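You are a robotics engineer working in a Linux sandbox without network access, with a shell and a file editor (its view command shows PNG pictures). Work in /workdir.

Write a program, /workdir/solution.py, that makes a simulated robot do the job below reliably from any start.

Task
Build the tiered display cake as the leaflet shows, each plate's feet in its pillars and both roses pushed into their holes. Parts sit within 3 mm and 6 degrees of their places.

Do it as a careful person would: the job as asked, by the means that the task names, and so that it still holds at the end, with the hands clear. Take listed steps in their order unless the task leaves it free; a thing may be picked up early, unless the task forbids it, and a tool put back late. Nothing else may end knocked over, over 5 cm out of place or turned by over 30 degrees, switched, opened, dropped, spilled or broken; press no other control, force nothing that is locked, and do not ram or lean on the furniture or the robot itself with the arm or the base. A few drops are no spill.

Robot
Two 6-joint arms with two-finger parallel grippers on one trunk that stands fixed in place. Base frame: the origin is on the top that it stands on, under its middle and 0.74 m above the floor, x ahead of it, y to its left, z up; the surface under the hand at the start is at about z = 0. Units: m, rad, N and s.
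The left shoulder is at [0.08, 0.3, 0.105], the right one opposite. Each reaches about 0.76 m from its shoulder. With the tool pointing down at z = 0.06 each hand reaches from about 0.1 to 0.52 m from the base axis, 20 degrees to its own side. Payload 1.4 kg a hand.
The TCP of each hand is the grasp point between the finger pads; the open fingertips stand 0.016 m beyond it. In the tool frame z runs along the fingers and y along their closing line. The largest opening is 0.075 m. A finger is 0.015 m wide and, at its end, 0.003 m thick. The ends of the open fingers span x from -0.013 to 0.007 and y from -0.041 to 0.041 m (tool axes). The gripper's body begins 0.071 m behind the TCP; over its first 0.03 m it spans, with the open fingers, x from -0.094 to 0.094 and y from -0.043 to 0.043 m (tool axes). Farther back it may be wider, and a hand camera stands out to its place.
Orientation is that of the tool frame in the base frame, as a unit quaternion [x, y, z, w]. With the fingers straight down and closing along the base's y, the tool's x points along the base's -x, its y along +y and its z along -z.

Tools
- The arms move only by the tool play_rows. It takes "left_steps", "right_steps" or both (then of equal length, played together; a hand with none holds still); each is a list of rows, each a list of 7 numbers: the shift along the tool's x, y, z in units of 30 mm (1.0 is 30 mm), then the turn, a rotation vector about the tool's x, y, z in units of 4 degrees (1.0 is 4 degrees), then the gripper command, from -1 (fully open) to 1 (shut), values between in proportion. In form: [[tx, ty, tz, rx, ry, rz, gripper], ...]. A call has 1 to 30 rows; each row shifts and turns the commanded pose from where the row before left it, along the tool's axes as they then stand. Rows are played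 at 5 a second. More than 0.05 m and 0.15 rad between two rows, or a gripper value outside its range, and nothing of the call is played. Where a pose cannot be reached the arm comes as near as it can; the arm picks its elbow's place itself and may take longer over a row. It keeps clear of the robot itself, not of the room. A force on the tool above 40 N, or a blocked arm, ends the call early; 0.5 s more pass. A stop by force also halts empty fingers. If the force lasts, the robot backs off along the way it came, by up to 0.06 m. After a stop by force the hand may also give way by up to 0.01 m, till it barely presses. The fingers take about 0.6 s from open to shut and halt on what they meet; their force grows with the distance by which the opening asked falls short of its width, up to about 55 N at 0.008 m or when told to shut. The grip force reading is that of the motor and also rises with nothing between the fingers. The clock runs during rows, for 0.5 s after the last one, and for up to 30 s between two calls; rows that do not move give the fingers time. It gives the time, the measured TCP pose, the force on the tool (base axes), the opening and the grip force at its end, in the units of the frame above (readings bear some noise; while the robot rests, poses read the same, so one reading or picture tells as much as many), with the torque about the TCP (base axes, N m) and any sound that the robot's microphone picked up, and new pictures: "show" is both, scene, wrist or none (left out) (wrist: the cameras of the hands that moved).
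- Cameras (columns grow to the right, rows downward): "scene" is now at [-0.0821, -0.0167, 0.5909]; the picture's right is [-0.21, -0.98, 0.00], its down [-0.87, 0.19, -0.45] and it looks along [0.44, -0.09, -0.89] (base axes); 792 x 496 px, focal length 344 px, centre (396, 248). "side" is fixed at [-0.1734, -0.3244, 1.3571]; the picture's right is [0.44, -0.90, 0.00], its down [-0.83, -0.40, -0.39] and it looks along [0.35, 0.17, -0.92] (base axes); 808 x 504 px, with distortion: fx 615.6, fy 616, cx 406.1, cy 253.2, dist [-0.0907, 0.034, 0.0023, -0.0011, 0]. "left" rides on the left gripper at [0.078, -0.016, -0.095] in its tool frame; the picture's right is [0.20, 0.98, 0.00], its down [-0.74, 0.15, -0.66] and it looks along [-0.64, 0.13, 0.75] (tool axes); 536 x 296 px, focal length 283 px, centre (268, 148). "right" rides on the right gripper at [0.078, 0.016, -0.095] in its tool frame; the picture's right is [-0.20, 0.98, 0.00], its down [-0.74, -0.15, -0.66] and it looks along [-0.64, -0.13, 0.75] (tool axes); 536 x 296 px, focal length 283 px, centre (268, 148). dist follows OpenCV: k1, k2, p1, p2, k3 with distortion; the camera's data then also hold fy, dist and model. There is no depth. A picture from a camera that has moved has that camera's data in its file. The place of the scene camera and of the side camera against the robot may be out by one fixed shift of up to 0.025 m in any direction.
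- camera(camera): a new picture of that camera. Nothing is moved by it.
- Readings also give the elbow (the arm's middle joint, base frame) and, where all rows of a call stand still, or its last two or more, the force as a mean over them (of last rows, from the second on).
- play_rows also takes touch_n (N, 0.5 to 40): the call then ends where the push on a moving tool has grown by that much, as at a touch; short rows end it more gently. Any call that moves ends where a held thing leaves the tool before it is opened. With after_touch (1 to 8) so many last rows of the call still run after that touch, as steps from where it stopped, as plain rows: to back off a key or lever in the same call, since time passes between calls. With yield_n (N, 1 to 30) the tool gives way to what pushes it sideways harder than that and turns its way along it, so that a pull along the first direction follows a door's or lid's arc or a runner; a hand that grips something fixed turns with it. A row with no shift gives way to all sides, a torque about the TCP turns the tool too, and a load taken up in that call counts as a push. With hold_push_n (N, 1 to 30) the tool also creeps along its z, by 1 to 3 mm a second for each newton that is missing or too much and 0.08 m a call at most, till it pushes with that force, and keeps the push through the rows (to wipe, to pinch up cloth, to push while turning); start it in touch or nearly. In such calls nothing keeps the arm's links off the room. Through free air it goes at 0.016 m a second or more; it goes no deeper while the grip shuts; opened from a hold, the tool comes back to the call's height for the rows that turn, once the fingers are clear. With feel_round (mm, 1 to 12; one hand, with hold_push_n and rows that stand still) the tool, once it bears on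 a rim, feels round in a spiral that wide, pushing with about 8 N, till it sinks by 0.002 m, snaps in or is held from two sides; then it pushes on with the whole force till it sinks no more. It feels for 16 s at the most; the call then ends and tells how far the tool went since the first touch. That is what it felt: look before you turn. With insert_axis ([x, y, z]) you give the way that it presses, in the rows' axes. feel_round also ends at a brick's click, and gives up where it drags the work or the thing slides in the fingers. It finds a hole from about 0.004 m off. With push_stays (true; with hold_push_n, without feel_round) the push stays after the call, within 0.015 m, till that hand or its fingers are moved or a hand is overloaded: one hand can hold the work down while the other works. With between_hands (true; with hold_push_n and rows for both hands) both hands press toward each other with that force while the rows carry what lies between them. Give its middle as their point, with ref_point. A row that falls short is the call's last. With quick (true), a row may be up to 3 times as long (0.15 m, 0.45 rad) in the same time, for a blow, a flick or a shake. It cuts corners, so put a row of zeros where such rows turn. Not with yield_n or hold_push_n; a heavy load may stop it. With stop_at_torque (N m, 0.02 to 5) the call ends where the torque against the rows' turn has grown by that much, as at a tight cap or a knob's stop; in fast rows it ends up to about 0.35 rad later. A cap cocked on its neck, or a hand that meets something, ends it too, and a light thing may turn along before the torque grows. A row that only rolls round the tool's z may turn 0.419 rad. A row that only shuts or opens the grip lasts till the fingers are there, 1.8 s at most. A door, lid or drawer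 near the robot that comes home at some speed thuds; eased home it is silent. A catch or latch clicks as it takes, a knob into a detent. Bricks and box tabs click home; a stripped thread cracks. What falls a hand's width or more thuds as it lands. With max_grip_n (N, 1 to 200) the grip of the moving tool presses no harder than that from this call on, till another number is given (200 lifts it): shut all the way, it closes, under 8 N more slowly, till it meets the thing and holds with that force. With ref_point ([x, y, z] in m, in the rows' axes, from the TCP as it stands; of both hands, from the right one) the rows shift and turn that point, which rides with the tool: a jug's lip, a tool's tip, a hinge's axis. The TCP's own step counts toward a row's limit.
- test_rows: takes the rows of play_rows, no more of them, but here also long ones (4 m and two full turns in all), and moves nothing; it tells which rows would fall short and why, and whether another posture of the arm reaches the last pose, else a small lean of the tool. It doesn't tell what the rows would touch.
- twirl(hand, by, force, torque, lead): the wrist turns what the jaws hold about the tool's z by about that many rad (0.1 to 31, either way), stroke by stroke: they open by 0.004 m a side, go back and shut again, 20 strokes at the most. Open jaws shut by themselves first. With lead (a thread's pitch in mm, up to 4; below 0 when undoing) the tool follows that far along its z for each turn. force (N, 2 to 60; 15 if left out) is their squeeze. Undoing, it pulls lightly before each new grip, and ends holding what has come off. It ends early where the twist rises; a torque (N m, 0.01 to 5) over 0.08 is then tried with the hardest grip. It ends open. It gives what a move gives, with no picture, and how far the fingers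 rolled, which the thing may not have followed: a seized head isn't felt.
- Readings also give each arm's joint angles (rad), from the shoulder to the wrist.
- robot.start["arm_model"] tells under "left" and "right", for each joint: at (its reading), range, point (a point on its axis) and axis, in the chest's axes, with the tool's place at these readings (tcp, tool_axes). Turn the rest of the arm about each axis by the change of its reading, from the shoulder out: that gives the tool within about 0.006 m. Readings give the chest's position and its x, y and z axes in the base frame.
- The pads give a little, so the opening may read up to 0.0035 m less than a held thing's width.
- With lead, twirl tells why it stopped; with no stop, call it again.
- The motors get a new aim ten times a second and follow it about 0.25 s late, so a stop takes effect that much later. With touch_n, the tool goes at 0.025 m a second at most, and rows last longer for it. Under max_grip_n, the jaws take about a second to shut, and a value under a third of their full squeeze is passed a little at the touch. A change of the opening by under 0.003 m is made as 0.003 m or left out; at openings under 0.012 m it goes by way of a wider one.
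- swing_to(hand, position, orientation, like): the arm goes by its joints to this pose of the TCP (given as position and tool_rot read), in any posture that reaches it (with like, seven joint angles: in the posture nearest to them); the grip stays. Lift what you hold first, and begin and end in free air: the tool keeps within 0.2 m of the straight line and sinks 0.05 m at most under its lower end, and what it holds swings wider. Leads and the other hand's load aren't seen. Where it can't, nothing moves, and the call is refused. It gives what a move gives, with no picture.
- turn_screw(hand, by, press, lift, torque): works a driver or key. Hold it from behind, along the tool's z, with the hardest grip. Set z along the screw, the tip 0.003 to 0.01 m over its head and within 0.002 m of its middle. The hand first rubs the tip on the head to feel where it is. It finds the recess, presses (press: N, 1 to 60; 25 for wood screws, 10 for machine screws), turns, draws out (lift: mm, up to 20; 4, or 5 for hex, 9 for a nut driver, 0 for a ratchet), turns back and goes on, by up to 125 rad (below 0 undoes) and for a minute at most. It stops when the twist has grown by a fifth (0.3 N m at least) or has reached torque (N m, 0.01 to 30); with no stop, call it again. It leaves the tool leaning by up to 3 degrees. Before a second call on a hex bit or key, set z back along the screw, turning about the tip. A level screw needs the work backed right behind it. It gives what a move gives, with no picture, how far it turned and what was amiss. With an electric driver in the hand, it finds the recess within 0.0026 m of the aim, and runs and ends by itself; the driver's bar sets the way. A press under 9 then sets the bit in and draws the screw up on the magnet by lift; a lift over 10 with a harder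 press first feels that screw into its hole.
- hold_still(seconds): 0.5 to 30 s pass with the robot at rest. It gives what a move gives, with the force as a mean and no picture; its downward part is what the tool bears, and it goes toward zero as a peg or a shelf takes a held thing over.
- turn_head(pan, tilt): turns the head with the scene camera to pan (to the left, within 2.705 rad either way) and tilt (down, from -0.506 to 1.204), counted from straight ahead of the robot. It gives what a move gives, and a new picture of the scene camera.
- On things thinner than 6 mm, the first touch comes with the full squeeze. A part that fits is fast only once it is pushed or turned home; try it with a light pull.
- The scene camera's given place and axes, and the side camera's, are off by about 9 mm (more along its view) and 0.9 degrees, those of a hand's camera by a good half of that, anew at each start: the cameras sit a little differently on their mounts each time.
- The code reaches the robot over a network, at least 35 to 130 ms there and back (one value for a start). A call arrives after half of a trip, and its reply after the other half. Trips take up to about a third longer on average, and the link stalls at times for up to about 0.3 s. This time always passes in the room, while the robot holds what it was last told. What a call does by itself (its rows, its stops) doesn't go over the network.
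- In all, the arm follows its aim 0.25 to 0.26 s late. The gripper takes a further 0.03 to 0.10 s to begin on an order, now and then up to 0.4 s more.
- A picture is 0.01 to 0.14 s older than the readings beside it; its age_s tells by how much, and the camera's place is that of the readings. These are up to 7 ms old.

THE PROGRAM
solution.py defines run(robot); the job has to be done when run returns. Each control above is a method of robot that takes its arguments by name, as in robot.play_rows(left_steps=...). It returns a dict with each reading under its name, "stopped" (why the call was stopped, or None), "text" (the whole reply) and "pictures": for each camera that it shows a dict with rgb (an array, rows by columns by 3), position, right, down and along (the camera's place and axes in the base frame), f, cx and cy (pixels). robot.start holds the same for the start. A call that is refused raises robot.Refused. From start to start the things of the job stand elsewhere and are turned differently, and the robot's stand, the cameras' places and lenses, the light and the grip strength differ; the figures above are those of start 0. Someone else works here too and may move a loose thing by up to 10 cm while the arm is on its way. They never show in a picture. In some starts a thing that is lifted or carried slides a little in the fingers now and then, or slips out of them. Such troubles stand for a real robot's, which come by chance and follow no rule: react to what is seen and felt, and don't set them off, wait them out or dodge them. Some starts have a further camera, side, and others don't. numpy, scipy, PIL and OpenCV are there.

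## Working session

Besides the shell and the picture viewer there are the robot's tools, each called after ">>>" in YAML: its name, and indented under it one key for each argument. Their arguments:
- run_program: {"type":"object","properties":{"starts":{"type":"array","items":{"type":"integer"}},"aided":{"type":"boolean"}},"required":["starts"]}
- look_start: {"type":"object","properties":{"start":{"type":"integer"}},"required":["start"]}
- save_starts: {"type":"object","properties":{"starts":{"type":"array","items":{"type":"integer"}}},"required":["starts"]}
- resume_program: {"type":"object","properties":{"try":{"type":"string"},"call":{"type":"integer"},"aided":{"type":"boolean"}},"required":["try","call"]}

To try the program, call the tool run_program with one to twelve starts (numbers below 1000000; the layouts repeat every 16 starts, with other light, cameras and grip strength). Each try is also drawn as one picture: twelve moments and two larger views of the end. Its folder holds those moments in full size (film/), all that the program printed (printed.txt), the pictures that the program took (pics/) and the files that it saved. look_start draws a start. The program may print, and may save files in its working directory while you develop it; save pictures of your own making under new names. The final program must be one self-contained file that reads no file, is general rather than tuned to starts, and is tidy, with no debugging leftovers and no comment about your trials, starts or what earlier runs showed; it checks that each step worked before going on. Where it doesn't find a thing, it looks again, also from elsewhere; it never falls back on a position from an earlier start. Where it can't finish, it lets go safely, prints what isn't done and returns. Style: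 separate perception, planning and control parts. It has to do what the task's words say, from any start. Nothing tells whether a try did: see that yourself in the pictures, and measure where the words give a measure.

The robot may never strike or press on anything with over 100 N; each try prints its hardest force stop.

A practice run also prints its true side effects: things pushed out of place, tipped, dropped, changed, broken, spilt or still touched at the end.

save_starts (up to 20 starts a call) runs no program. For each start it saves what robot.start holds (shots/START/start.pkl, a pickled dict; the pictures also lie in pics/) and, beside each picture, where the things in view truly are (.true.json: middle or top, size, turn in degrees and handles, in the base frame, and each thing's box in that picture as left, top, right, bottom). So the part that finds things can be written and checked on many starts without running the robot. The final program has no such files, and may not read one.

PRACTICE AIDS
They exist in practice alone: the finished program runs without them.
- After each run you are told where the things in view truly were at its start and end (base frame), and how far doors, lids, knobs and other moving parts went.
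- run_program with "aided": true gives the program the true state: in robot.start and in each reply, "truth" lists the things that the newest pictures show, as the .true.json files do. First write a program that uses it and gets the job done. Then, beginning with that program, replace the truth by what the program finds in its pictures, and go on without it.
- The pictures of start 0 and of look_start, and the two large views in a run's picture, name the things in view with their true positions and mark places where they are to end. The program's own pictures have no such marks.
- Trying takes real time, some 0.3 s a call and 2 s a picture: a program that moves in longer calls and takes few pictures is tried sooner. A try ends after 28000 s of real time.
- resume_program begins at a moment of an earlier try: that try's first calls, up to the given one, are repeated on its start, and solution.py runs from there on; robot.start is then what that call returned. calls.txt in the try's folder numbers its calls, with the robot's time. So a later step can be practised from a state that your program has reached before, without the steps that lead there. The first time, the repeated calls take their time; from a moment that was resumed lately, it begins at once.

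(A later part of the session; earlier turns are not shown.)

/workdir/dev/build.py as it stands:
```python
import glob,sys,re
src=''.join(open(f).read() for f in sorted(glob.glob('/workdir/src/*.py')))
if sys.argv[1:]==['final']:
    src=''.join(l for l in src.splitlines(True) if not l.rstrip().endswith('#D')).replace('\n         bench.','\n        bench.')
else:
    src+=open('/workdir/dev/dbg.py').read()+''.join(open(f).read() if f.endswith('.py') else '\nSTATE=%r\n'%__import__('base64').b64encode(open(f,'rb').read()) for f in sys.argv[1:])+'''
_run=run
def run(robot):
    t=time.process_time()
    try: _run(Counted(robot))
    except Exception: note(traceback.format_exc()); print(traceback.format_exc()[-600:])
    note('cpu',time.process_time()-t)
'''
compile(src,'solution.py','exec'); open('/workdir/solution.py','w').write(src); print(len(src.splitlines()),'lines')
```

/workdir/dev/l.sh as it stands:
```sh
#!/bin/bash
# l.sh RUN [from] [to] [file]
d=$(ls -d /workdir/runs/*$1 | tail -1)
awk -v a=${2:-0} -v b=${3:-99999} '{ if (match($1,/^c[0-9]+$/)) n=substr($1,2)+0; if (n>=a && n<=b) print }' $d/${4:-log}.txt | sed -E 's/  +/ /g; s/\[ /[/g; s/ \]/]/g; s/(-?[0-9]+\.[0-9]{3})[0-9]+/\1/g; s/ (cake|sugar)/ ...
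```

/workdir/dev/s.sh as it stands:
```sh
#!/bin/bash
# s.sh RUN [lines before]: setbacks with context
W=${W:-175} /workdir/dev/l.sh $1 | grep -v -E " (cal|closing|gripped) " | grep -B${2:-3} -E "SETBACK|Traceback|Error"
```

```bash
cd /workdir && W=200 dev/l.sh 031_start11 640; W=200 dev/l.sh 031_start11 645 9999 trace
```

```text
c644 anchor .742 [1.868 -.979 -1.335 -.251 .047 -.] 
c644 anchor .614 [.541 -.537 -.209 -.049 .121 -.] 
c644 anchor .711 [1.551 -.336 -.434 -.129 .078 .] 
c644 held <red rose [.308 -.049 .286] tilt 1.7 az -155 s .51> [-1.531 1.237 -.244 .446 -1.379 -.011] TRUE red rose [.31, -.05, .286] tilt 3 yaw -129.0 [.51 .45 .57] #5 #6 #7
c650 anchor .713 [1.405 -.356 -.453 -.126 .093 -.] 
c650 anchor .682 [1.595 -1.328 .004 .144 .267 -.000] 
c650 held <red rose [.31 -.050 .265] tilt 1.4 az 45 s .53> [-.262 .437 -.392 -.934 .773 .016] TRUE red rose [.312, -.051, .266] tilt 1 yaw -129.0 [.62 .49] #8 #9
c650 aimed [.475 -.080 .802 1.010 -.996 .] 
c651 lowered .010 [.168 -1.199 -10.692 -1.597 1.941 -.046] 
c652 pressed 4 .010 [.086 -.864 -10.301 -.670 .940 -.003] 
c653 pressed 8 .007 [.195 -.191 -7.004 -.026 .315 .129] 
c654 pressed 12 .003 [.649 .872 -3.697 .336 .289 .073] 
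c655 pressed 16 -.003 [1.282 1.242 3.315 .904 -.212 .133] 
c658 lean [1.816 -.134 -.] .688 TRUE top tier [.312, -.05, .22] tilt 0 yaw -90.0 #10 #11
c663 lean [.162 .369 -.] .69 TRUE top tier [.31, -.049, .22] tilt 0 yaw -90.0 #12 #13
c667 anchor .701 [.402 1.128 -.452 -.147 .078 .] 
c667 anchor .705 [.527 .891 -.397 .075 -.075 -.] 
c667 check <red rose [.309 -.050 .249] tilt 4.1 az 56 s .52> [.753 .068 4.114] TRUE red rose [.31, -.05, .25] tilt 2 yaw -129.0 [.59 .5] #14 #15
c669 cpu 12 
c645 right glide [309.1 -59.1 286.2] lead [1.1 -.3 4.8 1. -.8 .2] q [39. 1. 71. 72. 16. -20.] [-.4 -.4 -.2 -.4 .6 -.3] F [.6 1. 1.] w .033
c646 right settle [309.1 -58.3 287.] lead [.8 2.3 5.3 1. -.6 .4] q [39. 1. 71. 72. 16. -19.] [-. -. -.8 -.3 .5 -.1] F [-.5 -1.2 -.3] w .033
c647 right settle [310.8 -57.5 285.8] lead [-.4 .9 4.2 .8 -.7 .3] q [39. 2. 70. 73. 16. -20.] [.1 -.5 -.1 -.5 .2 -.1] F [-1.4 .8 -.9] w .033
c648 right glide [309.6 -57. 279.1] lead [-1.3 1.2 6. 1.3 -1.1 .1] q [39. 1. 73. 71. 17. -20.] [.1 -1.1 .5 -1.1 .3 .2] F [.8 .1 .2] w .033
c651 right glide [309.4 -56.5 273.5] lead [-.2 -.7 -4.7 -.3 .8 -.1] q [39. -4. 81. 64. 17. -20.] [-.2 .1 .7 -.1 .3 .] F [-1. .3 4.] w .033
c652 right press [309.5 -56.8 273.1] lead [-6.6 -6.6 -10.8 -2.6 3. -.3] q [39. -2. 79. 66. 17. -20.] [-. .8 . 3.1 -.3 .1] F [-.5 .3 2.] w .033
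c653 right press [309.3 -57.5 269.8] lead [-12.6 -13.5 -23. -5.3 5.5 -.5] q [39. -2. 79. 66. 17. -20.] [-. 1.3 1.2 5.1 -.9 -.] F [-.3 .8 5.9] w .033
c654 right press [308.9 -58.6 266.5] lead [-19.2 -20.8 -37. -8.3 8.6 -.9] q [39. -2. 80. 66. 16. -20.] [-.1 2.2 2.4 7.3 -1.4 .1] F [1.5 .1 9.9] w .033
c655 right press [308.3 -58.9 259.5] lead [-26.3 -29.3 -46.1 -11.2 11.2 -1.1] q [39. -2. 81. 65. 16. -20.] [-.2 2.9 3. 9.8 -1.9 .] F [.5 .3 13.8] w .033
c656 right press [308.8 -56.4 263.] lead [-1.7 -1.2 1.4 .4 -. .1] q [39. -3. 82. 64. 16. -20.] [-.2 -.5 .3 -. .4 -.1] F [.3 -.9 -.7] w .033
c659 right glide [307.8 -56.2 263.1] lead [-2.1 .6 4.1 .9 -.6 .2] q [39. -4. 82. 63. 16. -19.] [.1 -.8 .3 -.5 .3 .1] F [.8 . .6] w .033
c660 right settle [306.9 -55.6 263.1] lead [-2.5 1.2 3. .5 .1 .7] q [40. -4. 82. 63. 16. -19.] [.1 -.1 -.5 .4 .8 -.2] F [-.4 -.7 -.1] w .033
c661 right settle [307. -55.8 262.9] lead [-.8 -.9 2.9 .2 -.1 .3] q [39. -3. 82. 63. 16. -19.] [-.1 -.1 -.5 .5 .3 -.3] F [.6 -.2 -2.] w .033
c664 right open [307.6 -56.5 262.7] lead [-1.4 -.2 3.1 .4 .1 .4] q [39. -4. 82. 63. 16. -19.] [-.1 -.1 -.5 .5 .6 -.2] F [-.3 -.5 .8] w .040
c665 right glide [305.2 -57.2 296.9] lead [. .9 3.9 .8 -.3 .5] q [40. 1. 69. 73. 16. -19.] [-.2 -.1 -.5 -.1 .8 -.3] F [-.4 -1.3 -1.2] w .040
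c668 left travel [280.8 390.3 272.7] lead [-.2 -. 1.6 .2 -.7 -.2] q [25. -30. 100. 65. -5. 5.] [.2 -.5 .2 -.4 -.4 .2] F [.3 -1.9 .3] w .074
c669 right travel [280.3 -388. 274.] lead [.2 -2.3 .3 -.2 -.4 -.6] q [-25. -30. 100. 65. 6. -6.] [-.4 -.2 .3 -.6 -.1 .1] F [.7 .3 .5] w .040
```

```bash
cd /workdir && python3 dev/build.py
```

```text
2321 lines
```

>>> run_program:
  starts: [9,2]
  aided: true

```text
start 9: the program ran to its end; ended at 1419 s after 666 calls; force stops 0; side effects: none; picture: runs/032_start9/film.png
truly, at the start (base frame, m): middle cake tier middle [0.29, -0.4, 0.063], turned -90.0 degrees; top cake tier middle [0.455, -0.405, 0.06], turned -90.0 degrees; tall pillar middle [0.175, 0.045, 0.032], turned 180.0 degrees; short pillar middle [0.146, 0.144, 0.009], turned -144.0 degrees; tall pillar middle [0.142, 0.318, 0.032], turned -71.0 degrees; short pillar middle [0.423, 0.197, 0.009], turned 47.0 degrees; tall pillar middle [0.13, 0.214, 0.032], turned -20.0 degrees; short pillar middle [0.415, 0.023, 0.009], turned -79.0 degrees; tall pillar middle [0.501, -0.098, 0.032], turned -47.0 degrees; short pillar middle [0.297, 0.312, 0.009], turned 115.0 degrees; pink sugar rose middle [0.41, 0.119, 0.019], turned -94.0 degrees; red sugar rose middle [0.518, -0.304, 0.019], turned 54.0 degrees; bottom cake tier middle [0.31, -0.15, 0.032], turned -90.0 degrees; leaflet middle [0.587, 0.151, 0.133], turned -96.0 degrees
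truly, at the end (base frame, m): middle cake tier middle [0.31, -0.148, 0.135], turned -90.0 degrees; top cake tier middle [0.311, -0.149, 0.22], turned -90.0 degrees; tall pillar middle [0.347, -0.186, 0.083], turned -102.0 degrees; short pillar middle [0.332, -0.17, 0.176], turned -111.0 degrees; tall pillar middle [0.273, -0.113, 0.083], turned -81.0 degrees; short pillar middle [0.332, -0.127, 0.176], turned -10.0 degrees; tall pillar middle [0.273, -0.186, 0.083], turned -88.0 degrees; short pillar middle [0.288, -0.17, 0.176], turned 160.0 degrees; tall pillar middle [0.347, -0.113, 0.083], turned 12.0 degrees; short pillar middle [0.288, -0.126, 0.176], turned -25.0 degrees; pink sugar rose middle [0.31, -0.15, 0.07], turned -4.0 degrees; red sugar rose middle [0.311, -0.149, 0.25], turned 81.0 degrees; bottom cake tier middle [0.31, -0.15, 0.032], turned -90.0 degrees; leaflet middle [0.587, 0.151, 0.133], turned -96.0 degrees
middle tier: the left hand did not get hold of it

start 2: the program ran to its end; ended at 1970 s after 830 calls; force stops 0; side effects: none; picture: runs/032_start2/film.png
truly, at the start (base frame, m): middle cake tier middle [0.29, -0.4, 0.063], turned -90.0 degrees; top cake tier middle [0.455, -0.405, 0.06], turned -90.0 degrees; tall pillar middle [0.427, 0.274, 0.032], turned 166.0 degrees; short pillar middle [0.373, 0.348, 0.009], turned 136.0 degrees; tall pillar middle [0.205, 0.271, 0.032], turned -3.0 degrees; short pillar middle [0.216, 0.025, 0.009], turned 177.0 degrees; tall pillar middle [0.16, 0.255, 0.032], turned -165.0 degrees; short pillar middle [0.415, 0.007, 0.009], turned 106.0 degrees; tall pillar middle [0.134, 0.32, 0.032], turned 35.0 degrees; short pillar middle [0.162, 0.054, 0.009],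 turned -145.0 degrees; pink sugar rose middle [0.491, -0.228, 0.019], turned 61.0 degrees; red sugar rose middle [0.136, -0.089, 0.019], turned 153.0 degrees; bottom cake tier middle [0.31, -0.15, 0.032], turned -90.0 degrees; leaflet middle [0.604, 0.053, 0.133], turned -90.0 degrees
truly, at the end (base frame, m): middle cake tier middle [0.309, -0.15, 0.135], turned -90.0 degrees; top cake tier middle [0.31, -0.148, 0.22], turned -90.0 degrees; tall pillar middle [0.346, -0.187, 0.083], turned 31.0 degrees; short pillar middle [0.331, -0.171, 0.176], turned -30.0 degrees; tall pillar middle [0.346, -0.113, 0.083], turned -2.0 degrees; short pillar middle [0.287, -0.127, 0.176], turned 101.0 degrees; tall pillar middle [0.273, -0.186, 0.083], turned -163.0 degrees; short pillar middle [0.331, -0.127, 0.176], turned -10.0 degrees; tall pillar middle [0.273, -0.113, 0.083], turned 15.0 degrees; short pillar middle [0.288, -0.171, 0.176], turned 149.0 degrees; pink sugar rose middle [0.31, -0.15, 0.07], turned 132.0 degrees; red sugar rose middle [0.31, -0.149, 0.25], turned -177.0 degrees; bottom cake tier middle [0.31, -0.15, 0.032], turned -90.0 degrees
tall pillar: two pictures of it do not agree
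tall pillar: two pictures of it do not agree
tall pillar: it is not where it was
tall pillar: it is not where it was
tall pillar: it is nowhere in sight
tall pillar: it is nowhere in sight
tall pillar: the left hand cannot get to it
middle tier: the left hand did not get hold of it
middle tier: the left hand did not get hold of it
```

```bash
cd /workdir && W=210 dev/s.sh 032_start9 3; echo; W=210 dev/s.sh 032_start2 2; grep -c anchoring runs/032*/log.txt; grep -E "anchoring|lean" runs/032*/log.txt | cut -c1-150
```

```text
c312 onward left 4.26 True [.441 -.897 .] [.374 .131 .146] 
c321 held < [.306 .103 .165] tilt 3.0 az 110 s .67> [-.233 4.365 -.475 -2.716 -1.375 -.528] TRUE middle tier [.306, .104, .166] tilt 3 yaw -2.0 [.72 .62] #97 #98
c328 held < [.307 .103 .164] tilt 3.2 az 112 s .55> [.992 -.220 -.249 -.174 -.187 .006] TRUE middle tier [.306, .104, .166] tilt 3 yaw -2.0 [.5 .58] #99 #100
c337 SETBACK the left hand did not get hold of it 

c277 stock [<tall pillar [.134 .320 .031] tilt .8 az 130 s .63>] #87
c281 located <tall pillar [.134 .320 .031] tilt .8 az 130 s .63> <tall pillar [.134 .319 .031] tilt .6 az 116 s .46> TRUE tall pillar [.134, .32, .032] tilt 0 yaw 35.0 #88 #89
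c281 SETBACK two pictures of it do not agree 
c285 stock [<tall pillar [.133 .32 .030] tilt 1.0 az 123 s .65>] #90
c289 located <tall pillar [.133 .32 .030] tilt 1.0 az 123 s .65> <tall pillar [.134 .319 .031] tilt .8 az 128 s .46> TRUE tall pillar [.134, .32, .032] tilt 0 yaw 35.0 #91 #92
c289 SETBACK two pictures of it do not agree 
c291 stock [] #93
c291 SETBACK it is not where it was 
--
c308 stock [<short pillar [.371 .347 .009] tilt 90.0 az 46 s .69> <tall pillar [.133 .318 .031] tilt 1.0 az 45 s .48>] #101
c311 stock [<short pillar [.371 .348 .007] tilt 90.5 az 48 s .48>] #102
c311 SETBACK it is not where it was 
--
c339 stock [] #115
c341 stock [] #116
c341 SETBACK it is nowhere in sight 
--
c370 stock [] #129
c372 stock [] #130
c372 SETBACK it is nowhere in sight 
--
c401 !! play_rows None [left hand out of reach, approached as far as the arm can: row 2 (row 2: the arm would meet the robot's body; short by .007 m and .0 rad)] 
c401 anchoring left [.4 -. -1.4 1.1 .4 .2] 0 
c402 SETBACK the left hand cannot get to it 
--
c475 held < [.333 .122 .156] tilt 3.0 az 112 s .45> [.147 .509 -1.860 -3.166 -.836 2.275] TRUE middle tier [.335, .123, .158] tilt 3 yaw -1.0 [.55 .36] #157 #158
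c480 held < [.336 .122 .156] tilt 3.2 az 120 s .36> [2.701 .158 -.096 -.015 -.483 .023] TRUE middle tier [.335, .123, .158] tilt 3 yaw -1.0 [.29 .42] #159 #160
c492 SETBACK the left hand did not get hold of it 
--
c507 held < [.169 .071 .187] tilt .3 az -57 s .50> [-2.873 1.046 .946 .067 .356 -2.359] TRUE middle tier [.171, .072, .188] tilt 0 yaw -25.0 [.59 .4] #161 #162
c514 held < [.171 .071 .187] tilt .2 az -106 s .42> [2.029 -.561 -.290 -.082 -.194 -.000] TRUE middle tier [.171, .072, .188] tilt 0 yaw -25.0 [.37 .47] #163 #164
c523 SETBACK the left hand did not get hold of it 
runs/032_start2/log.txt:8
runs/032_start9/log.txt:10
runs/032_start2/log.txt:c0 anchoring left [ 0.  -0.5 -0.4 -0.2 -0.  -0. ] 0 
runs/032_start2/log.txt:c1 anchoring right [ 0.  -0.5 -0.4 -0.2  0.  -0. ] 0 
runs/032_start2/log.txt:c185 anchoring left [-0.8 -0.3  0.3  0.5  0.6 -0.4] 0 
runs/032_start2/log.txt:c337 anchoring right [ 0.9 -0.3  0.5 -0.2  0.5  0.8] 0 
runs/032_start2/log.txt:c401 anchoring left [ 0.4 -0.  -1.4  1.1  0.4  0.2] 0 
runs/032_start2/log.txt:c502 anchoring left [-2.8 -2.4  3.2 -1.1  2.2 -1.8] 0 
runs/032_start2/log.txt:c528 anchoring left [-0.8  0.3 -0.2 -0.2  0.3 -0.1] 0 
runs/032_start2/log.txt:c642 anchoring right [-0.8  0.2 -0.3  0.1  0.6 -0.9] 0 
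runs/032_start2/log.txt:c823 lean [-0.6151  1.0146 -0.    ] 0.669 TRUE top cake tier [0.31, -0.148, 0.22] tilt 0 yaw -90.0  #240 #241
runs/032_start9/log.txt:c0 anchoring left [ 0.  -0.5 -0.4 -0.2 -0.  -0. ] 0 
runs/032_start9/log.txt:c1 anchoring right [ 0.  -0.6 -0.4 -0.2  0.   0.1] 0 
runs/032_start9/log.txt:c65 anchoring right [-0.9  0.1  0.1 -0.3  1.  -0.3] 0 
runs/032_start9/log.txt:c71 anchoring left [-0.8 -0.2  0.4 -0.8 -0.3 -0.7] 0 
runs/032_start9/log.txt:c90 anchoring right [-0.7 -0.1  0.3  0.5  0.5 -0.3] 0 
runs/032_start9/log.txt:c211 anchoring right [ 0.3  1.  -2.1  1.5  0.1  0.1] 0 
runs/032_start9/log.txt:c257 anchoring right [-0.8 -0.8  1.2 -0.2  0.2 -0.5] 0 
runs/032_start9/log.txt:c293 anchoring left [-0.3 -0.8  2.1 -1.3  0.2 -0.3] 0 
runs/032_start9/log.txt:c365 anchoring right [-0.7 -0.1 -0.   0.   0.5 -0.5] 0 
runs/032_start9/log.txt:c550 anchoring right [ 1.1  0.2  0.2 -0.2 -0.1  0.3] 0 
runs/032_start9/log.txt:c656 lean [-0.824   2.4636 -0.    ] 0.605 TRUE top cake tier [0.31, -0.147, 0.22] tilt 0 yaw -90.0  #174 #175
runs/032_start9/log.txt:c660 lean [ 0.0369  0.286  -0.    ] 0.609 TRUE top cake tier [0.311, -0.149, 0.22] tilt 0 yaw -90.0  #176 #177
```

```bash
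cd /workdir && W=200 dev/l.sh 032_start9 328 345;  W=200 dev/l.sh 032_start9 321 340 trace; W=200 dev/l.sh 032_start2 480 560 | grep -E "closing|gripped|onward"; W=200 dev/l.sh 032_start2 480 494 trace;  W=200 dev/l.sh 032_start2 514 525 trace; cat dev/show.py
```

```text
c328 held < [.307 .103 .164] tilt 3.2 az 112 s .55> [.992 -.220 -.249 -.174 -.187 .006] TRUE middle tier [.306, .104, .166] tilt 3 yaw -2.0 [.5 .58] #99 #100
c335 closing [.185 .220 .398 .110 -.265 .160] 
c336 gripped .010 
c337 SETBACK the left hand did not get hold of it 
c338 onward left 4.38 True [.465 -.885 .] [.318 .171 .178] 
c322 left open [159.7 106.9 137.] lead [.3 -2.2 1.4 -.6 -.2 .1] q [-98. -36. 139. 59. 61. -93.] [-. .2 -.1 -.6 .3 -.] F [-.5 -1.6 .6] w .026
c324 left travel [406.4 153.9 149.] lead [.6 -2.9 .9 .2 -.7 .2] q [4. 22. 143. -84. -68. -98.] [-.5 -.3 -. .3 .7 .8] F [.1 .8 -.3] w .026
c325 left settle [405.7 150.9 144.8] lead [.9 -2.8 1.7 -.1 -.8 -.] q [4. 22. 143. -82. -67. -97.] [-.5 .2 -.3 -.9 .5 -.2] F [.6 1.1 .3] w .026
c326 left settle [405.9 150.2 146.3] lead [.5 -2.3 3.5 .1 -1. -.4] q [3. 23. 143. -84. -68. -98.] [-.4 -.2 -.5 -.2 -. .1] F [-.6 .3 -.1] w .026
c329 left glide [388.3 141.2 147.6] lead [-1.1 -2.4 3. -. -1.1 .1] q [2. 20. 147. -85. -66. -97.] [-.5 -.4 .2 -.9 .6 .1] F [1.3 .8 .4] w .026
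c330 left settle [385.8 141.1 146.4] lead [.3 -2.6 .7 -.1 -.2 .2] q [2. 20. 148. -86. -66. -98.] [-.5 -.1 .1 -.1 .7 .1] F [-.2 -.5 .9] w .026
c331 left glide [373.5 133.7 145.2] lead [.6 -1.5 3.6 -.1 -.8 -.1] q [. 18. 151. -86. -64. -96.] [-.3 -.2 -.3 -.5 .2 -.3] F [.3 .8 -3.1] w .026
c332 left settle [373.3 133.5 145.9] lead [2.3 .5 3. -.1 -.6 -.1] q [. 18. 151. -87. -65. -98.] [.1 -. -.7 -. -.2 -.2] F [-.6 -.3 .] w .026
c333 left settle [375.8 134.1 147.6] lead [1.8 1.2 2.8 .2 -.8 .5] q [1. 18. 150. -87. -65. -98.] [.2 -.7 -.2 .5 .3 .6] F [.1 .2 1.1] w .026
c334 left settle [374.5 134.5 145.] lead [1. 1.2 3.5 -.1 -.6 .4] q [1. 18. 151. -86. -65. -96.] [.2 -.5 -.1 -.2 .2 -.3] F [.6 1.1 -.2] w .026
c335 left settle [374.1 134.5 145.8] lead [.6 1.2 2.5 . -.6 .2] q [1. 18. 151. -87. -65. -97.] [.2 -.4 -.1 -. . .1] F [-1.2 . .2] w .026
c336 left grip [374.2 134.5 145.8] lead [.4 1.1 2.5 . -.7 .1] q [1. 18. 151. -87. -65. -97.] [.2 -.4 -.1 -.1 -.1 .1] F [-.5 .1 -.3] w .010
c337 left open [374.2 134.5 145.8] lead [.4 1.1 2.5 . -.7 .1] q [1. 18. 151. -87. -65. -97.] [.2 -.4 -.1 -.1 -.1 .1] F [-.3 -1. .2] w .026
c338 left glide [406.1 150.8 146.2] lead [1.7 1.5 3.5 -.2 -1. .2] q [4. 22. 143. -82. -68. -97.] [.2 .1 -.4 -1.3 . -.7] F [-.5 -.7 -1.1] w .026
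c339 left travel [280.7 389.4 269.6] lead [-.2 .9 4.7 .5 -.6 .2] q [25. -30. 101. 64. -6. 6.] [. -.1 -.8 .1 .2 .1] F [.9 -.6 -.7] w .026
c490 closing [-.423 .146 .260 -.383 -.320 -.008] 
c491 gripped .011 
c493 onward left 4.32 True [.027 -.999 .] [.246 .072 .166] 
c521 closing [.659 .250 -.140 .225 .004 -.020] 
c522 gripped .013 
c524 onward left 4.31 True [.827 -.560 .] [.407 .189 .163] 
c547 closing [.488 -.182 -.407 -.135 -.293 -.092] 
c548 gripped .003 
c552 onward left 0 False [-.270 -.962 -.006] [.381 -.17 .116] 
c481 left glide [415.9 161.4 137.2] lead [.2 -.8 5.2 -.1 -1.6 .3] q [5. 25. 142. -85. -67. -97.] [-.2 -.4 -. -1.5 .5 -.4] F [.6 1.5 -1.6] w .026
c482 left settle [413.8 161.5 136.5] lead [.1 1.1 3.9 -.2 -1.2 -.1] q [5. 25. 143. -85. -67. -97.] [.2 .1 -.2 -1.9 -.2 -.9] F [-1.4 -.7 1.2] w .026
c483 left settle [414.4 161.5 139.3] lead [1.2 2.1 3.2 -.1 -1.4 .2] q [5. 25. 142. -85. -67. -98.] [.3 .4 -.4 -2.1 -.1 -.8] F [-1.9 -1.2 1.8] w .026
c484 left settle [414.6 162.8 138.1] lead [1.1 1.7 2.4 -.4 -.8 .5] q [5. 25. 142. -86. -67. -97.] [.2 .4 -. -2. .4 -1.] F [.8 -.7 -.4] w .026
c485 left glide [402.5 156.9 140.] lead [-.2 -. 2.6 -.4 -1.5 .3] q [5. 23. 145. -86. -66. -97.] [-. .7 .1 -3.3 .4 -1.1] F [.7 .8 -1.6] w .026
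c486 left settle [402. 156.6 139.7] lead [-.3 -.2 -1.8 -.4 -.9 .3] q [5. 23. 145. -87. -66. -97.] [-.1 1.5 .2 -3.4 .4 -1.] F [-.8 -.4 1.1] w .026
c487 left settle [402.3 156.4 136.] lead [-.7 -.1 -.3 -.7 -1.5 .3] q [4. 23. 145. -85. -66. -96.] [-.1 1.8 .3 -5.3 .5 -1.9] F [-.1 -.3 -1.1] w .026
c488 left settle [402.1 156.2 136.1] lead [-1. .2 1.1 -1.1 -1.5 .3] q [4. 23. 146. -85. -66. -96.] [-. 2.1 .3 -6.4 .5 -2.8] F [.8 -.3 -1.8] w .026
c489 left settle [402.1 156.2 136.1] lead [-1.4 .2 2. -1.3 -1.8 .3] q [4. 23. 146. -85. -66. -96.] [-. 2.3 .3 -7.4 .5 -3.4] F [.8 .2 -1.9] w .026
c490 left settle [402.3 156.3 137.4] lead [-1.9 .2 1.5 -1.5 -1.9 .2] q [4. 23. 146. -85. -66. -96.] [-. 2.8 .4 -8.5 .5 -3.9] F [.4 1.1 -.9] w .026
c491 left grip [401.9 156.3 137.9] lead [-1.5 .2 1. -1.5 -1.8 .2] q [4. 23. 146. -85. -66. -96.] [-. 3. .3 -8.6 .4 -3.9] F [1.6 .5 -.9] w .011
c492 left open [401.9 156.2 137.9] lead [-1.5 .2 1. -1.4 -1.8 .3] q [4. 23. 146. -85. -66. -96.] [-. 2.8 .4 -8.3 .6 -3.7] F [.7 .3 -.6] w .026
c493 left glide [431.5 170.7 127.3] lead [1.3 2.7 .7 -1.1 -1.1 .1] q [7. 27. 138. -79. -68. -96.] [.4 2.3 -.4 -6. -.2 -3.4] F [-1.3 -.1 .7] w .026
c515 left glide [260.8 72.9 168.1] lead [-.2 -2.2 2.9 -.1 -1.3 -.] q [-14. 1. 155. -66. -76. -90.] [-.5 -.7 -.3 .6 .5 .8] F [.6 .7 .6] w .026
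c516 left settle [258.2 71.3 169.6] lead [1.1 -2.3 1.9 -.2 -.8 .] q [-14. -. 155. -64. -76. -88.] [-.4 .2 -.4 -.7 .5 -.1] F [.1 .1 1.9] w .026
c517 left settle [260.3 70.7 167.6] lead [2.5 -1.6 3.2 -.5 -.9 .2] q [-14. 1. 155. -64. -76. -89.] [-.2 .4 -.5 -1.9 .4 -1.] F [-1.1 -.2 .7] w .026
c518 left settle [259.8 70.8 169.1] lead [.2 -.9 2.6 -.2 -.6 -.2] q [-14. 1. 155. -67. -76. -90.] [-.2 -.3 -.4 -. . -.1] F [-.8 .1 1.2] w .026
c519 left glide [246.1 70.1 167.7] lead [.3 -1.3 2.6 -.4 -.8 .3] q [-15. -2. 158. -64. -75. -88.] [-.3 -.2 .1 -1.4 .6 -.6] F [.7 -1. .2] w .026
c520 left settle [246. 70.2 167.4] lead [1.1 -.2 2.9 -.2 -.8 .3] q [-15. -1. 158. -67. -75. -90.] [. -.5 -.2 -.2 .3 -.] F [1. .3 -1.] w .026
c521 left settle [244.9 70.5 168.7] lead [1.1 .1 4.7 -.1 -1.5 -.1] q [-15. -2. 158. -67. -75. -90.] [.1 -1.1 -.8 1.5 -.2 1.1] F [.4 .1 -2.1] w .026
c522 left grip [244.8 70.5 169.] lead [1.2 .1 4.4 -.1 -1.3 .] q [-15. -2. 158. -67. -75. -90.] [.1 -1.1 -.7 1.4 -.1 .9] F [-.1 1.4 -.5] w .013
c523 left open [244.9 70.5 169.] lead [1.1 .2 4.4 -.1 -1.3 -.] q [-15. -2. 158. -67. -75. -90.] [.1 -1.1 -.7 1.4 -.1 .9] F [.2 .3 -1.7] w .026
c524 left glide [278.8 72.5 167.1] lead [2.7 -.1 4.9 -.1 -1. -.3] q [-13. 5. 151. -64. -77. -89.] [.1 -.5 -1.2 1.3 -.4 .6] F [-.8 .2 .1] w .026
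c525 left travel [280.8 389.2 269.7] lead [-.2 1. 4.6 .7 -.7 .1] q [25. -30. 101. 64. -6. 5.] [. -.3 -.6 -.1 .3 .2] F [1.2 -.2 .3] w .026
exec(open('/workdir/dev/lib.py').read())
a=[x for x in sys.argv[2:] if '=' not in x]; o=dict(x.split('=') for x in sys.argv[2:] if '=' in x)
R=records(sys.argv[1]); ims=[]
for n in a:
    for k in ([int(n)] if n.isdigit() else [k for k in R if R[k]['tag']==n]):
        x=R[k]; im=draw(recview(x),[] if 'raw' in o else unpack(x['things']),int(o.get('s',2)),unpack(x['others']),'mask' in o,int(o.get('crop',0))); cv2.putText(im,f"{k} {x['tag']} {x['cam']}",(3,14),0,.5,(255,255,0)); ims.append(im)
mont(ims,int(o.get('cols',2)),scale=float(o.get('z',1)))
```

```bash
cd /workdir && cat src/f_space.py src/g_plan.py
```

```text
# ======================================================================================
# Planning
# ======================================================================================

WIDEST = 0.075
POLE = [Thing(drum(50, 0, 75), shift([0.0, 0.0, 0.0])), Thing(drum(30, 0, 600), shift([-0.02, 0.0, 0.0])),
        Thing(drum(70, 0, 600), shift([-0.085, 0.0, 0.0])), Thing(drum(110, 500, 700), shift([-0.06, 0.0, 0.0]))]
ARM_FEET = [Thing(Board((100, 220, 80), VAGUE), shift([0.05, y, 0.0])) for y in (0.3, -0.3)]


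class Space:
    """All that one arm, with a given opening and load, has to keep clear of."""

    # The gap wanted at close work by the base, upper arm, forearm, wrist, hand, fingers and load.
    WANTED = MM * np.array([1, 22, 22, 20, 12, 5, 5])
    FARTHEST = 0.68

    def __init__(self, model, things, other_arm, width=WIDEST, load=None, floor=0.0):
        self.model, self.things, self.other_arm = model, list(things) + POLE + ARM_FEET, other_arm
        self.width, self.load, self.floor = width, load, floor
        self.radii, self.group = model.radii, model.group
        if load:
            self.radii = np.r_[self.radii, load.shape.spheres[1]]
            self.group = np.r_[self.group, np.full(len(load.shape.spheres[1]), 6)]

    def spheres(self, q):
        centres = self.model.spheres(q, self.width)
        if not self.load:
            return centres
        return np.concatenate([centres, apply(self.model.tool(q), self.load.at(self.load.shape.spheres[0]))], -2)

    def gaps(self, q):
        """For each posture, the gap between each sphere of the arm and what is nearest to it."""
        centres = self.spheres(np.atleast_2d(q))
        gaps = np.minimum(centres[..., 2] + 3.5 * MM * (self.group == 5), self.FARTHEST - centres[..., 0])
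        for thing in self.things:
            close = ((centres - thing.centre) ** 2).sum(-1) < (thing.shape.reach + self.radii + 0.03) ** 2
            close &= self.group > (thing in ARM_FEET)
            if close.any():
                gaps[close] = np.minimum(gaps[close], thing.shape.distance(thing.local(centres[close])))
        own = self.group < 2
        for which, others, radii in [(self.group > 2, centres[:, own], self.radii[own]),
                                     *([(self.group > 0, *self.other_arm)] if self.other_arm else [])]:
            gaps[:, which] = np.minimum(gaps[:, which], (distances(centres[:, which], others) - radii).min(-1))
        # The robot keeps a wide and uncertain berth round the arms' feet, so gaps to those count for less.
        feet = np.min([foot.shape.distance(foot.local(centres)) for foot in ARM_FEET], 0) - self.radii
        feet = np.where((self.group > 1) & (self.group < 6), np.maximum(feet - 14 * MM, 0.25 * feet), 1.0)
        return np.where(self.group > 0, np.minimum(gaps - self.radii, feet), 1.0)

    def crowded(self, q):
        """Whether the other arm would be in the way of work in this posture."""
        return (distances(self.spheres(q), self.other_arm[0]) - self.other_arm[1] - self.radii[:, None]).min() < 0.06

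    def room(self, q, wanted=None):
        """For each posture, the tightest gap as a share of the gap wanted; below 0 if out of reach."""
        q = np.atleast_2d(q)
        wanted = self.WANTED[self.group] if wanted is None else wanted
        room = np.full(len(q), -9.0)
        usable = np.flatnonzero(self.model.slack(q) > 0.03)
        for first in range(0, len(usable), 200):
            some = usable[first:first + 200]
            room[some] = (self.gaps(q[some]) / wanted).min(1)
        return room

    def route(self, start, goal, margin=0.022):
        """Corners of a way through joint space that stays clear and above the floor, or None (RRT-connect).

        Near its ends the way may be as tight as they are.
        """
        ends = np.array([start, goal])
        end_gaps, end_centres, least_slack = self.gaps(ends), self.spheres(ends), min(self.model.slack(ends).min() - 0.02, 0.02)

        def free(a, b):
            q = np.linspace(a, b, 2 + int(np.abs(b - a).max() / 0.035))
            centres = self.spheres(q)
            gone = norm(centres - end_centres[:, None])
            lowest = np.minimum((end_centres[:, None, :, 2] - 3 * MM + 0.15 * gone).min(0), self.floor + self.radii)
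            return ((centres[..., 2] >= lowest)[:, self.group > 2].all() and self.model.slack(q).min() > least_slack
                    and (self.gaps(q) >= np.minimum((end_gaps[:, None] - 2 * MM + 0.1 * gone).min(0), margin)).all())

        if free(start, goal):
            return [goal]
        random, trees = np.random.default_rng(len(self.model.shunned)), [[[start]], [[goal]]]
        for attempt in range(1500):
            grown, other = trees[attempt % 2], trees[1 - attempt % 2]
            target = np.clip(start + random.random() * (goal - start) + random.normal(0, 0.3 + attempt / 500, 6),
                             self.model.LOW + [0.1, 0.1, 0.6, 0.1, 0.1, 0.1], self.model.HIGH - 0.1)
            branch = min(grown, key=lambda way: norm(way[-1] - target))
            corner = branch[-1] + (target - branch[-1]) * min(1.0, random.uniform(0.1, 0.7) / norm(target - branch[-1]))
            if not free(branch[-1], corner):
                continue
            grown.append(branch + [corner])
            rest = min(other, key=lambda way: norm(way[-1] - corner))
            if free(corner, rest[-1]):
                way = (grown[-1] + rest[::-1])[::1 if attempt % 2 == 0 else -1]
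                corners, at = [], 0
                while at < len(way) - 1:
                    at = next(n for n in range(len(way) - 1, at, -1) if n == at + 1 or free(way[at], way[n]))
                    corners.append(way[at])
                return corners
        return None


def parked(model):
    """The posture in which an arm waits while the other one works."""
    return model.solve(pose(turn(2, 0.3 * model.side) @ turn(1, 135 * DEG), [0.28, 0.39 * model.side, 0.27]))


def bulk_of(model, q, width=WIDEST, load=None, drops=(0.0,)):
    """Centres and radii of the spheres that the other arm has to keep out of, also as this one sinks by the drops."""
    space = Space(model, [], None, width, load)
    radii = space.radii + MM * np.array([6, 12, 12, 12, 12, 0, 0])[space.group]
    return np.concatenate([space.spheres(q) - drop * UP for drop in drops]), np.tile(radii, len(drops))


def distances(a, b):
    """Distances between all points of a and all points of b."""
    squares = (a ** 2).sum(-1)[..., None] + (b ** 2).sum(-1)[..., None, :] - 2 * a @ np.swapaxes(b, -1, -2)
    return np.sqrt(np.maximum(squares, 0))


def effort(q, start):
    return norm((q - start) * [1, 1, 1, 0.6, 0.6, 0.4])


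def viewpoints(space, target, ranges, elevations, margin=0.025, asides=(0,)):
    """Postures in which the hand's camera has the target ahead of the fingers, and its poses there."""
    azimuth, elevation, distance, roll, aside = grid(np.arange(0, 360, 20) * DEG, np.array(elevations) * DEG, ranges,
                                                     np.arange(0, 360, 30) * DEG, np.array(asides) * DEG)
    outward = ring(np.cos(elevation), np.sin(elevation), azimuth)
    cameras = axis_frame(-outward, target + distance[:, None] * outward) @ pose(turn(2, roll) @ turn(1, aside) @ turn(0, -9 * DEG))
    q = space.model.solve(cameras @ inverse(space.model.mount))
    good = (space.room(q, margin) > 1) & (space.model.slack(q) > 0.08)
    good[good] = (space.spheres(q[good])[..., 2] - space.radii)[:, space.group > 2].min(1) > space.floor
    return q[good], cameras[good]


def varied(postures, count, start):
    """Some postures that differ as much as they can, in an order that keeps the ways short."""
    chosen = list(postures[np.argsort(effort(postures, start))[:1]])
    while len(chosen) < min(count, len(postures)):
        chosen.append(postures[np.argmax(effort(postures[:, None], np.array(chosen)).min(1))])
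    while chosen:
        start = chosen.pop(int(np.argmin(effort(np.array(chosen), start))))
        yield start


@dataclass(frozen=True, eq=False)
class Hold:
    """A way to hold a part, at any azimuth round its axis."""
    tool: np.ndarray    # the tool's pose in the part's frame
    back: np.ndarray    # the way by which the open hand leaves, in tool axes
    dislike: float = 0.0
    can_seat: bool = True


def grip_width(shape):
    return 4 * MM if shape in STANDS else 2 * shape.radius


def held_width(load):
    """The opening of the fingers round a load."""
    return load.shape.top - load.shape.bottom if end_to_end(load) else grip_width(load.shape)


def axis_holds(height, pad, leans, dislike=0.0, can_seat=True):
    """Holds across a small part's axis. At lean 0 the fingers point down along it."""
    return [Hold(pose(turn(1, np.pi - lean * DEG), UP * height) @ shift(-MM * np.array(pad)), -0.035 * UP, dislike, can_seat)
            for lean in leans]


def rim_holds(shape):
    """Holds on a plate's rim, with the fingers as far in as the cake allows."""
    holds = []
    for bearing, flip, pitch in zip(*grid(DEG * np.array([-60, -45, -30, 0, 30, 60, 75, 90]), [1, -1], [0, 3 * DEG])):
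        inward = np.array([np.sin(bearing), 0, np.cos(bearing)])
        centres = np.arange(0.03, 0.1, 0.2 * MM)[:, None] * inward
        clear = (distances(centres[:, ::2], ArmModel.FINGER[:, :2]) - ArmModel.FINGER[:, 2]).min(1) > shape.profile[3, 0] + 2 * MM
        plate = pose(turn(0, -flip * pitch)) @ pose(turn(0, -flip * np.pi / 2), centres[clear][0]) @ shift(-2 * MM * UP)
        holds.append(Hold(inverse(plate), -0.028 * inward, 20 * pitch + 1.5 * (-0.6 < bearing < 1.1)))
    return holds


def holds_for(shape):
    if shape in STANDS:
        return rim_holds(shape)
    leans = np.arange(-170, 181, 10)
    if shape is ROSE:
        return axis_holds(12 * MM, (-1, 0, 4), leans) + axis_holds(12 * MM, (0, 0, 9), leans, 0.7)
    depth, across = 17.5 - shape.radius / MM, leans[np.abs(np.sin(leans * DEG)) > 0.7]
    return (axis_holds(shape.top - 5 * MM, (0, 0, max(7, depth)), leans)
            + axis_holds((shape.top - 4 * MM) / 2, (-2, 0, depth), across, 0.5)
            + axis_holds(2 * MM, (-1, 0, depth), across, 1.5, can_seat=False)
            + [Hold(pose(turn(0, side * np.pi / 2), shape.middle) @ shift(-depth * MM * UP), -0.035 * UP, 2.0, False)
               for side in (1, -1)])


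@dataclass
class Move:
    """A planned pose of a hand, reached along a straight line from a posture a little way off."""
    cost: float
    hand: str
    tool: np.ndarray
    away: np.ndarray
    opening: float = WIDEST
    offer: np.ndarray = None    # in a handover, the pose of the hand that gives

    def before(self, share=1.0):
        return shift(share * self.away) @ self.tool


def cheapest(moves):
    return min((move for move in moves if move and move.cost < 1e3), key=lambda move: move.cost, default=None)


def cramp(room):
    """A cost for having only this share of the gap that is wanted."""
    return np.where(room > -0.2, 4 * (1 - np.minimum(room, 1)) ** 2 + 10 * ramp(room, 0.3, -0.2), np.inf)


def stretch(model, q):
    slack = model.slack(q)
    return np.where(slack > 0.04, 2 * ramp(slack, 0.2, 0.04) + 4 * ramp(slack, 0.08, 0.04), np.inf)


def strain(space, tools, away, shares=(0.0, 0.35, 1.0)):
    """A cost for working at each tool pose and on the line away from it: 0 if roomy, infinite if impossible."""
    q = np.array([space.model.solve(shift(share * away) @ tools) for share in shares])
    cost = stretch(space.model, q).max(0)
    room = np.ones(cost.shape)
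    for postures in q:
        hopeful = np.isfinite(cost + cramp(room))
        room[hopeful] = np.minimum(room[hopeful], space.room(postures[hopeful]))
    return cost + cramp(room)


STIFFNESS = np.array([80.0, 80.0, 80.0, 10.0, 10.0, 10.0])


def yielding(model, q, point, force):
    """How far the soft joints give way when the tool exerts a force at a point."""
    return model.torques(q, point, force) / STIFFNESS


def other_hand(hand):
    return HANDS[1 - HANDS.index(hand)]


class Delivery:
    """Works out how a part gets to its seat: which hand takes it how, and whether it changes hands."""

    HANDOVER = 4.0

    def __init__(self, shape, seat, space_for):
        """space_for(hand, width, load, ignored) gives what a hand has to keep clear of."""
        self.shape, self.seat, self.space_for = shape, seat, space_for
        self.is_tier, self.width, self.holds = shape in STANDS, grip_width(shape), holds_for(shape)
        self.symmetries = pose(turn(2, np.arange(0, 360, 90 if self.is_tier else 10) * DEG))
        azimuths = pose(turn(2, np.arange(0, 360, 2 if self.is_tier else 10) * DEG))
        self.grasps = np.array([azimuths @ hold.tool for hold in self.holds])
        self.backs = np.array([[hold.back] * len(azimuths) for hold in self.holds])
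        self.dislikes = np.array([[hold.dislike] for hold in self.holds])
        self.direct = {}
        for hand in HANDS:
            cost = self.seating_costs(hand, seat @ self.grasps)
            cost[[not hold.can_seat for hold in self.holds]] = np.inf
            self.direct[hand] = np.tile(cost.reshape(len(cost), len(self.symmetries), -1).min(1), len(self.symmetries))

    def seating_costs(self, hand, tools):
        space = self.space_for(hand, released_width(Thing(self.shape, np.eye(4))))
        across = ramp(space.model.side * tools[..., 1, 2], -0.5, 0.6) * (0 if self.is_tier else 1.5)
        cost = strain(space, tools, 0.035 * UP) + across
        if self.shape is ROSE:
            q = np.nan_to_num(space.model.solve(tools))
            pushing = yielding(space.model, q, self.seat[:3, 3], -20 * UP)
            cost += 10 * norm(pushing) + 3 * ramp(space.model.slack(q + pushing), 0.05, -0.05)
        return cost

    def prospects(self, hand, surcharge=0.0):
        """For each grasp by a hand, what the rest of the way to the seat would cost."""
        passed_on = min(self.direct[other_hand(hand)].min(), self.HANDOVER + self.direct[hand].min())
        return self.dislikes + np.minimum(self.direct[hand], passed_on + self.HANDOVER + surcharge)

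    def seating(self, hand, load):
        """The best way round to bring the part, held as it is, down into its seat."""
        tools = self.seat @ self.symmetries @ inverse(load.frame)
        cost = self.seating_costs(hand, tools)
        return cheapest([Move(cost.min(), hand, tools[cost.argmin()], 0.035 * UP)])

    def onward(self, hand, load):
        """The next move for a part in a hand: into the seat, or over to the other hand."""
        direct = self.seating(hand, load)
        if direct and direct.cost < self.HANDOVER + 2 + self.direct[other_hand(hand)].min():
            return direct
        return cheapest([direct, self.handover(hand, load)])

    def picking(self, part):
        """The best grasp on the part where it lies, with the rest of its way in mind."""
        frame = part.frame if self.is_tier else axis_frame(part.axis, part.frame[:3, 3])
        tools, options = frame @ self.grasps, []
        fingers, askew = tools[..., :3, 2], np.abs(tools[..., 2, 1])
        if self.is_tier:
            back, slant = (tools[..., :3, :3] @ self.backs[..., None])[..., 0], np.zeros(askew.shape)
            manners = [(22 * MM, back, 0.0), (14 * MM, back, 1.0)]
        else:
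            slant = np.where((fingers[..., 2] < -0.2) & (askew < 0.36), 5 * askew + 1 + fingers[..., 2], np.inf)
            upward = 0.04 * unit(UP - fingers)
            manners = [(16 * MM, upward, 0.0), (7 * MM, upward, 1.5), (11 * MM, -0.04 * fingers, 1.0)]
        widths = np.array([held_width(Thing(self.shape, inverse(hold.tool))) for hold in self.holds])
        for hand in HANDS:
            for spare, away, penalty in manners:
                cost, openings = slant + penalty, np.minimum(widths + spare, WIDEST)
                for opening in set(openings):
                    sound = np.isfinite(slant) & (openings == opening)[:, None]
                    cost[sound] += strain(self.space_for(hand, opening, ignored=[part]), tools[sound], away[sound])
                total = cost + self.prospects(hand)
                options += [(total[h, a], Move(cost[h, a] + self.holds[h].dislike, hand, tools[h, a], away[h, a], openings[h]))
                            for h, a in enumerate(total.argmin(1))]
        chosen = None
        for hoped, move in sorted(options, key=lambda option: option[0])[:12]:
            if hoped > (chosen.cost - 1 if chosen else 1e3):
                break
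            onward = self.onward(move.hand, Thing(self.shape, inverse(move.tool) @ frame))
            if onward:
                chosen = cheapest([chosen, replace(move, cost=move.cost + onward.cost)])
        return chosen

    def second_grasps(self, giver, taker, load, opening, count=40):
        """The grasps that best leave room for the hand that already holds the part, and their costs."""
        hand_parts = giver.group > 3
        radii, wanted = giver.radii[hand_parts], np.where(giver.group[hand_parts] == 5, 2.5 * MM, 10 * MM)

        def spheres(model, width):
            return np.concatenate([model.links[-1][:, :3], model.finger_centres(width)])

        tools = (load.frame @ self.grasps).reshape(-1, 4, 4)
        cost = self.prospects(HANDS[taker.side < 0], 3.0).ravel() + 3 * ramp(tools[:, 2, 2], -0.3, 0.5)
        hopeful = np.argsort(cost + np.random.default_rng(0).random(len(cost)))[:2500]
        tools, backs, room = tools[hopeful], self.backs.reshape(-1, 3)[hopeful], np.ones(len(hopeful))
        for given, taken, share in ((held_width(load), opening, 0), (released_width(load), self.width, 0), (held_width(load), opening, 0.4)):
            apart = distances(apply(tools @ shift(share * backs), spheres(taker, taken)), spheres(giver, given))
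            room = np.minimum(room, ((apart - radii - radii[:, None]) / (wanted + wanted[:, None])).min((1, 2)))
        cost = self.HANDOVER + cost[hopeful] + cramp(2 * room - 1)
        best_ones = np.argsort(cost + np.random.default_rng(1).random(len(cost)))[:count]
        return tools[best_ones], backs[best_ones], cost[best_ones]

    def handover(self, hand, load):
        """Where a hand best offers the part, and how the other hand takes it there."""
        opening = self.width + (22 if self.is_tier else 14) * MM
        giving, taking = self.space_for(hand, held_width(load), load), self.space_for(other_hand(hand), opening)
        grasps, backs, grasp_costs = self.second_grasps(giving.model, taking.model, load, opening)
        random, count = np.random.default_rng(0), 12000
        places = random.uniform([0.17, -0.3, 0.1], [0.45, 0.2, 0.33], (count, 3))
        turns = turn(2, random.uniform(-np.pi, np.pi, count)) if self.is_tier else Rotation.random(count, random).as_matrix()
        offers = pose(turns, places) @ inverse(load.frame)
        over_cake = ramp(norm((places - self.seat[:3, 3])[:, :2]), 0.17 + self.shape.radius, 0.1)
        cost = stretch(giving.model, giving.model.solve(offers)) + 5 * (places[:, 2] - 0.1) + 1.5 * over_cake
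        offers, cost = offers[np.isfinite(cost)], cost[np.isfinite(cost)]
        cost = cost[:, None] + grasp_costs + stretch(taking.model, taking.model.solve(offers[:, None] @ grasps))
        o, g = np.unravel_index(np.argsort(cost, axis=None)[:min(600, np.isfinite(cost).sum())], cost.shape)
        offers, tools, cost = offers[o], offers[o] @ grasps[g], cost[o, g]
        away = (tools[:, :3, :3] @ backs[g, :, None])[..., 0]
        cost += strain(taking, tools, away, (0, 1.3)) + strain(giving, offers, offers[:, :3, :3] @ leaving(load), (0, 1.3))
        moves = []
        for n in np.argsort(cost)[:min(30, np.isfinite(cost).sum())]:
            a, b = (space.model.spheres(space.model.solve(tool[n]), opening) for space, tool in ((giving, offers), (taking, tools)))
            radii, arm_parts = giving.model.radii, giving.model.group < 4
            apart = (distances(a, b) - radii - radii[:, None])[arm_parts | arm_parts[:, None]].min()
            moves.append(Move(cost[n] + cramp(apart / 0.02 - 0.7), other_hand(hand), tools[n], away[n], opening, offers[n]))
        return cheapest(moves)


def setting_down(space, hand):
    """The best way to lay the small part that a hand holds on a free piece of the table."""
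    spots = area_spots(0.06)
    room = np.min([thing.shape.distance(thing.local(spots + 0.01 * UP)) for thing in space.things], 0)
    remote = 5 * norm(spots - [0.25, 0, 0]) + 10 * ramp(room, 0.075, 0.04)
    spots = spots[np.argsort(remote)[:8]]
    resting = np.array(list(resting_poses(space.load.shape, np.zeros(3), (30, 54, 90, 130))))
    spun = resting[::2, None] @ pose(turn(2, np.arange(0, 360, 30) * DEG)) @ inverse(space.load.frame)
    tools = (shift(spots)[:, None] @ spun[spun[..., 2, 2] < -0.2]).reshape(-1, 4, 4)
    steepness = np.abs((tools @ space.load.frame)[:, 2, 2])
    cost = strain(Space(space.model, space.things, None, space.width + 10 * MM), tools, 0.04 * UP) + tools[:, 2, 2] + 3 * steepness
    return cheapest([Move(cost.min(), hand, tools[cost.argmin()], 0.04 * UP)])


def seated_pose(part, seat):
    """The pose in the seat that takes the least turning of the part."""
    if part.shape in STANDS:
        return nearest_turn(seat, part.frame)
    tilt = np.arccos(np.clip(part.axis @ seat[:3, 2], -1, 1))
    return pose(rot(tilt * unit(np.cross(part.axis, seat[:3, 2]))) @ part.frame[:3, :3], seat[:3, 3])


def as_planned(planned, part):
    change = gap(planned.frame, part.frame)
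    return norm(change[:3]) < 6 * MM and norm(change[3:]) < 7 * DEG


def inspections(part):
    """Two pictures that tell a part's pose: target, ranges, elevations, points to see, and the worth of a low camera."""
    shape = part.shape
    if shape in STANDS:
        return [(part.at(-0.01 * UP), (0.2, 0.24, 0.28), (25, 35, 45), part.at(ring(shape.radius, 0, np.arange(6))), 0),
                (part.at(-0.02 * UP), (0.15, 0.18, 0.22, 0.26), (-5, 0, 5, 10, 17, 25), part.at(shape.feet - 7 * MM * UP), 6)]
    if shape is ROSE:
        sights = part.at(np.r_[[shape.bottom * UP] * 3, ring(11 * MM, 0, np.arange(6))])
        return [(part.at(-6 * MM * UP), (0.15, 0.18, 0.22, 0.27), (0, 6, 12, 22, 35), sights, 6 * part.axis[2])] * 2
    sights = part.at(ring(shape.radius, np.linspace(shape.bottom - 0.01, shape.top, 12), 2.4 * np.arange(12)))
    return [(part.at(-6 * MM * UP), (0.15, 0.18, 0.22, 0.27), (12, 22, 35), sights, 0)] * 2


def view_dislike(part, keep_low, earlier):
    """A cost for each direction from a part to a camera. Best is a view across its axis that is unlike
    the earlier ones and has the room's clutter and glare behind it."""
    def dislike(outward):
        alike = sum((outward @ unit(view.eye - part.centre)) ** 2 for view in earlier)
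        end_on = (outward @ part.axis) ** 2 * (part.shape not in STANDS)
        return keep_low * outward[:, 2] + 3 * alike + 3 * end_on + 2 * ramp(outward[:, 0], -0.4, 0.6)
    return dislike


def released_width(load):
    return min(held_width(load) + (26 if load.shape in STANDS else 8) * MM, WIDEST)


def leaving(load):
    """The way, in tool axes, by which an opened hand gets clear of what it held."""
    return -0.028 * unit(load.frame[:3, 3] * [1, 0, 1]) if load.shape in STANDS else -0.035 * UP
```

```bash
cd /workdir && cat dev/mont.py; python3 dev/show.py 032_start9 99 100 raw=1 && cp /tmp/m.png /tmp/m1.png; python3 dev/show.py 032_start2 159 160 163 164 raw=1 z=0.7;  W=200 dev/l.sh 032_start9 345 375 | grep -E "closing|gripped"; grep -h -A1 -E "closing" runs/030*/log.txt runs/028*/log.txt runs/025*/log.txt| grep gripped | awk '$3<0.015{printf "%s ",$3}'
```

```text
import sys
from PIL import Image,ImageDraw
def mont(fs,cols,out='/tmp/z.png',scale=1):
    ims=[Image.open(f).convert('RGB') if isinstance(f,str) else Image.fromarray(f) for f in fs]
    ims=[i.resize((int(i.width*scale),int(i.height*scale)),Image.LANCZOS) for i in ims]
    w=max(i.width for i in ims);h=max(i.height for i in ims)
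    W=Image.new('RGB',(w*cols,h*((len(ims)+cols-1)//cols)))
    for k,i in enumerate(ims):
        if isinstance(fs[k],str): ImageDraw.Draw(i).text((2,2),fs[k].split('/')[-1],fill=(255,255,0))
        W.paste(i,(k%cols*w,k//cols*h))
    W.save(out)
if __name__=='__main__': mont(sys.argv[3:],int(sys.argv[1]),scale=float(sys.argv[2]))
c359 closing [.332 .29 .340 -.310 .221 .360] 
c360 gripped .003 
0.0036 0.0034 0.0034 0.0034 0.0034 0.0127 0.0034 0.0036 0.0036 0.0032 0.0036 0.0034 0.0126 0.0149 0.0126 0.0124 0.0034 0 0.0035 0.0035 0.0126 0.0032 0.0035 0.0034 0.0146 0.0032 0.0035 0.0035 0.0126 0.0032 0.0036 0.0032 0.0126 0.0032 0.0036 0.0111 0.0036 0.0033 0.0036 0.0034 0.0125 0.0144 0.0123 0.0032 0.0036 0.0034 0.0034 0.0035 0.0035 0.0128 0.0032 cp: cannot stat '/tmp/m.png': No such file or directory
```

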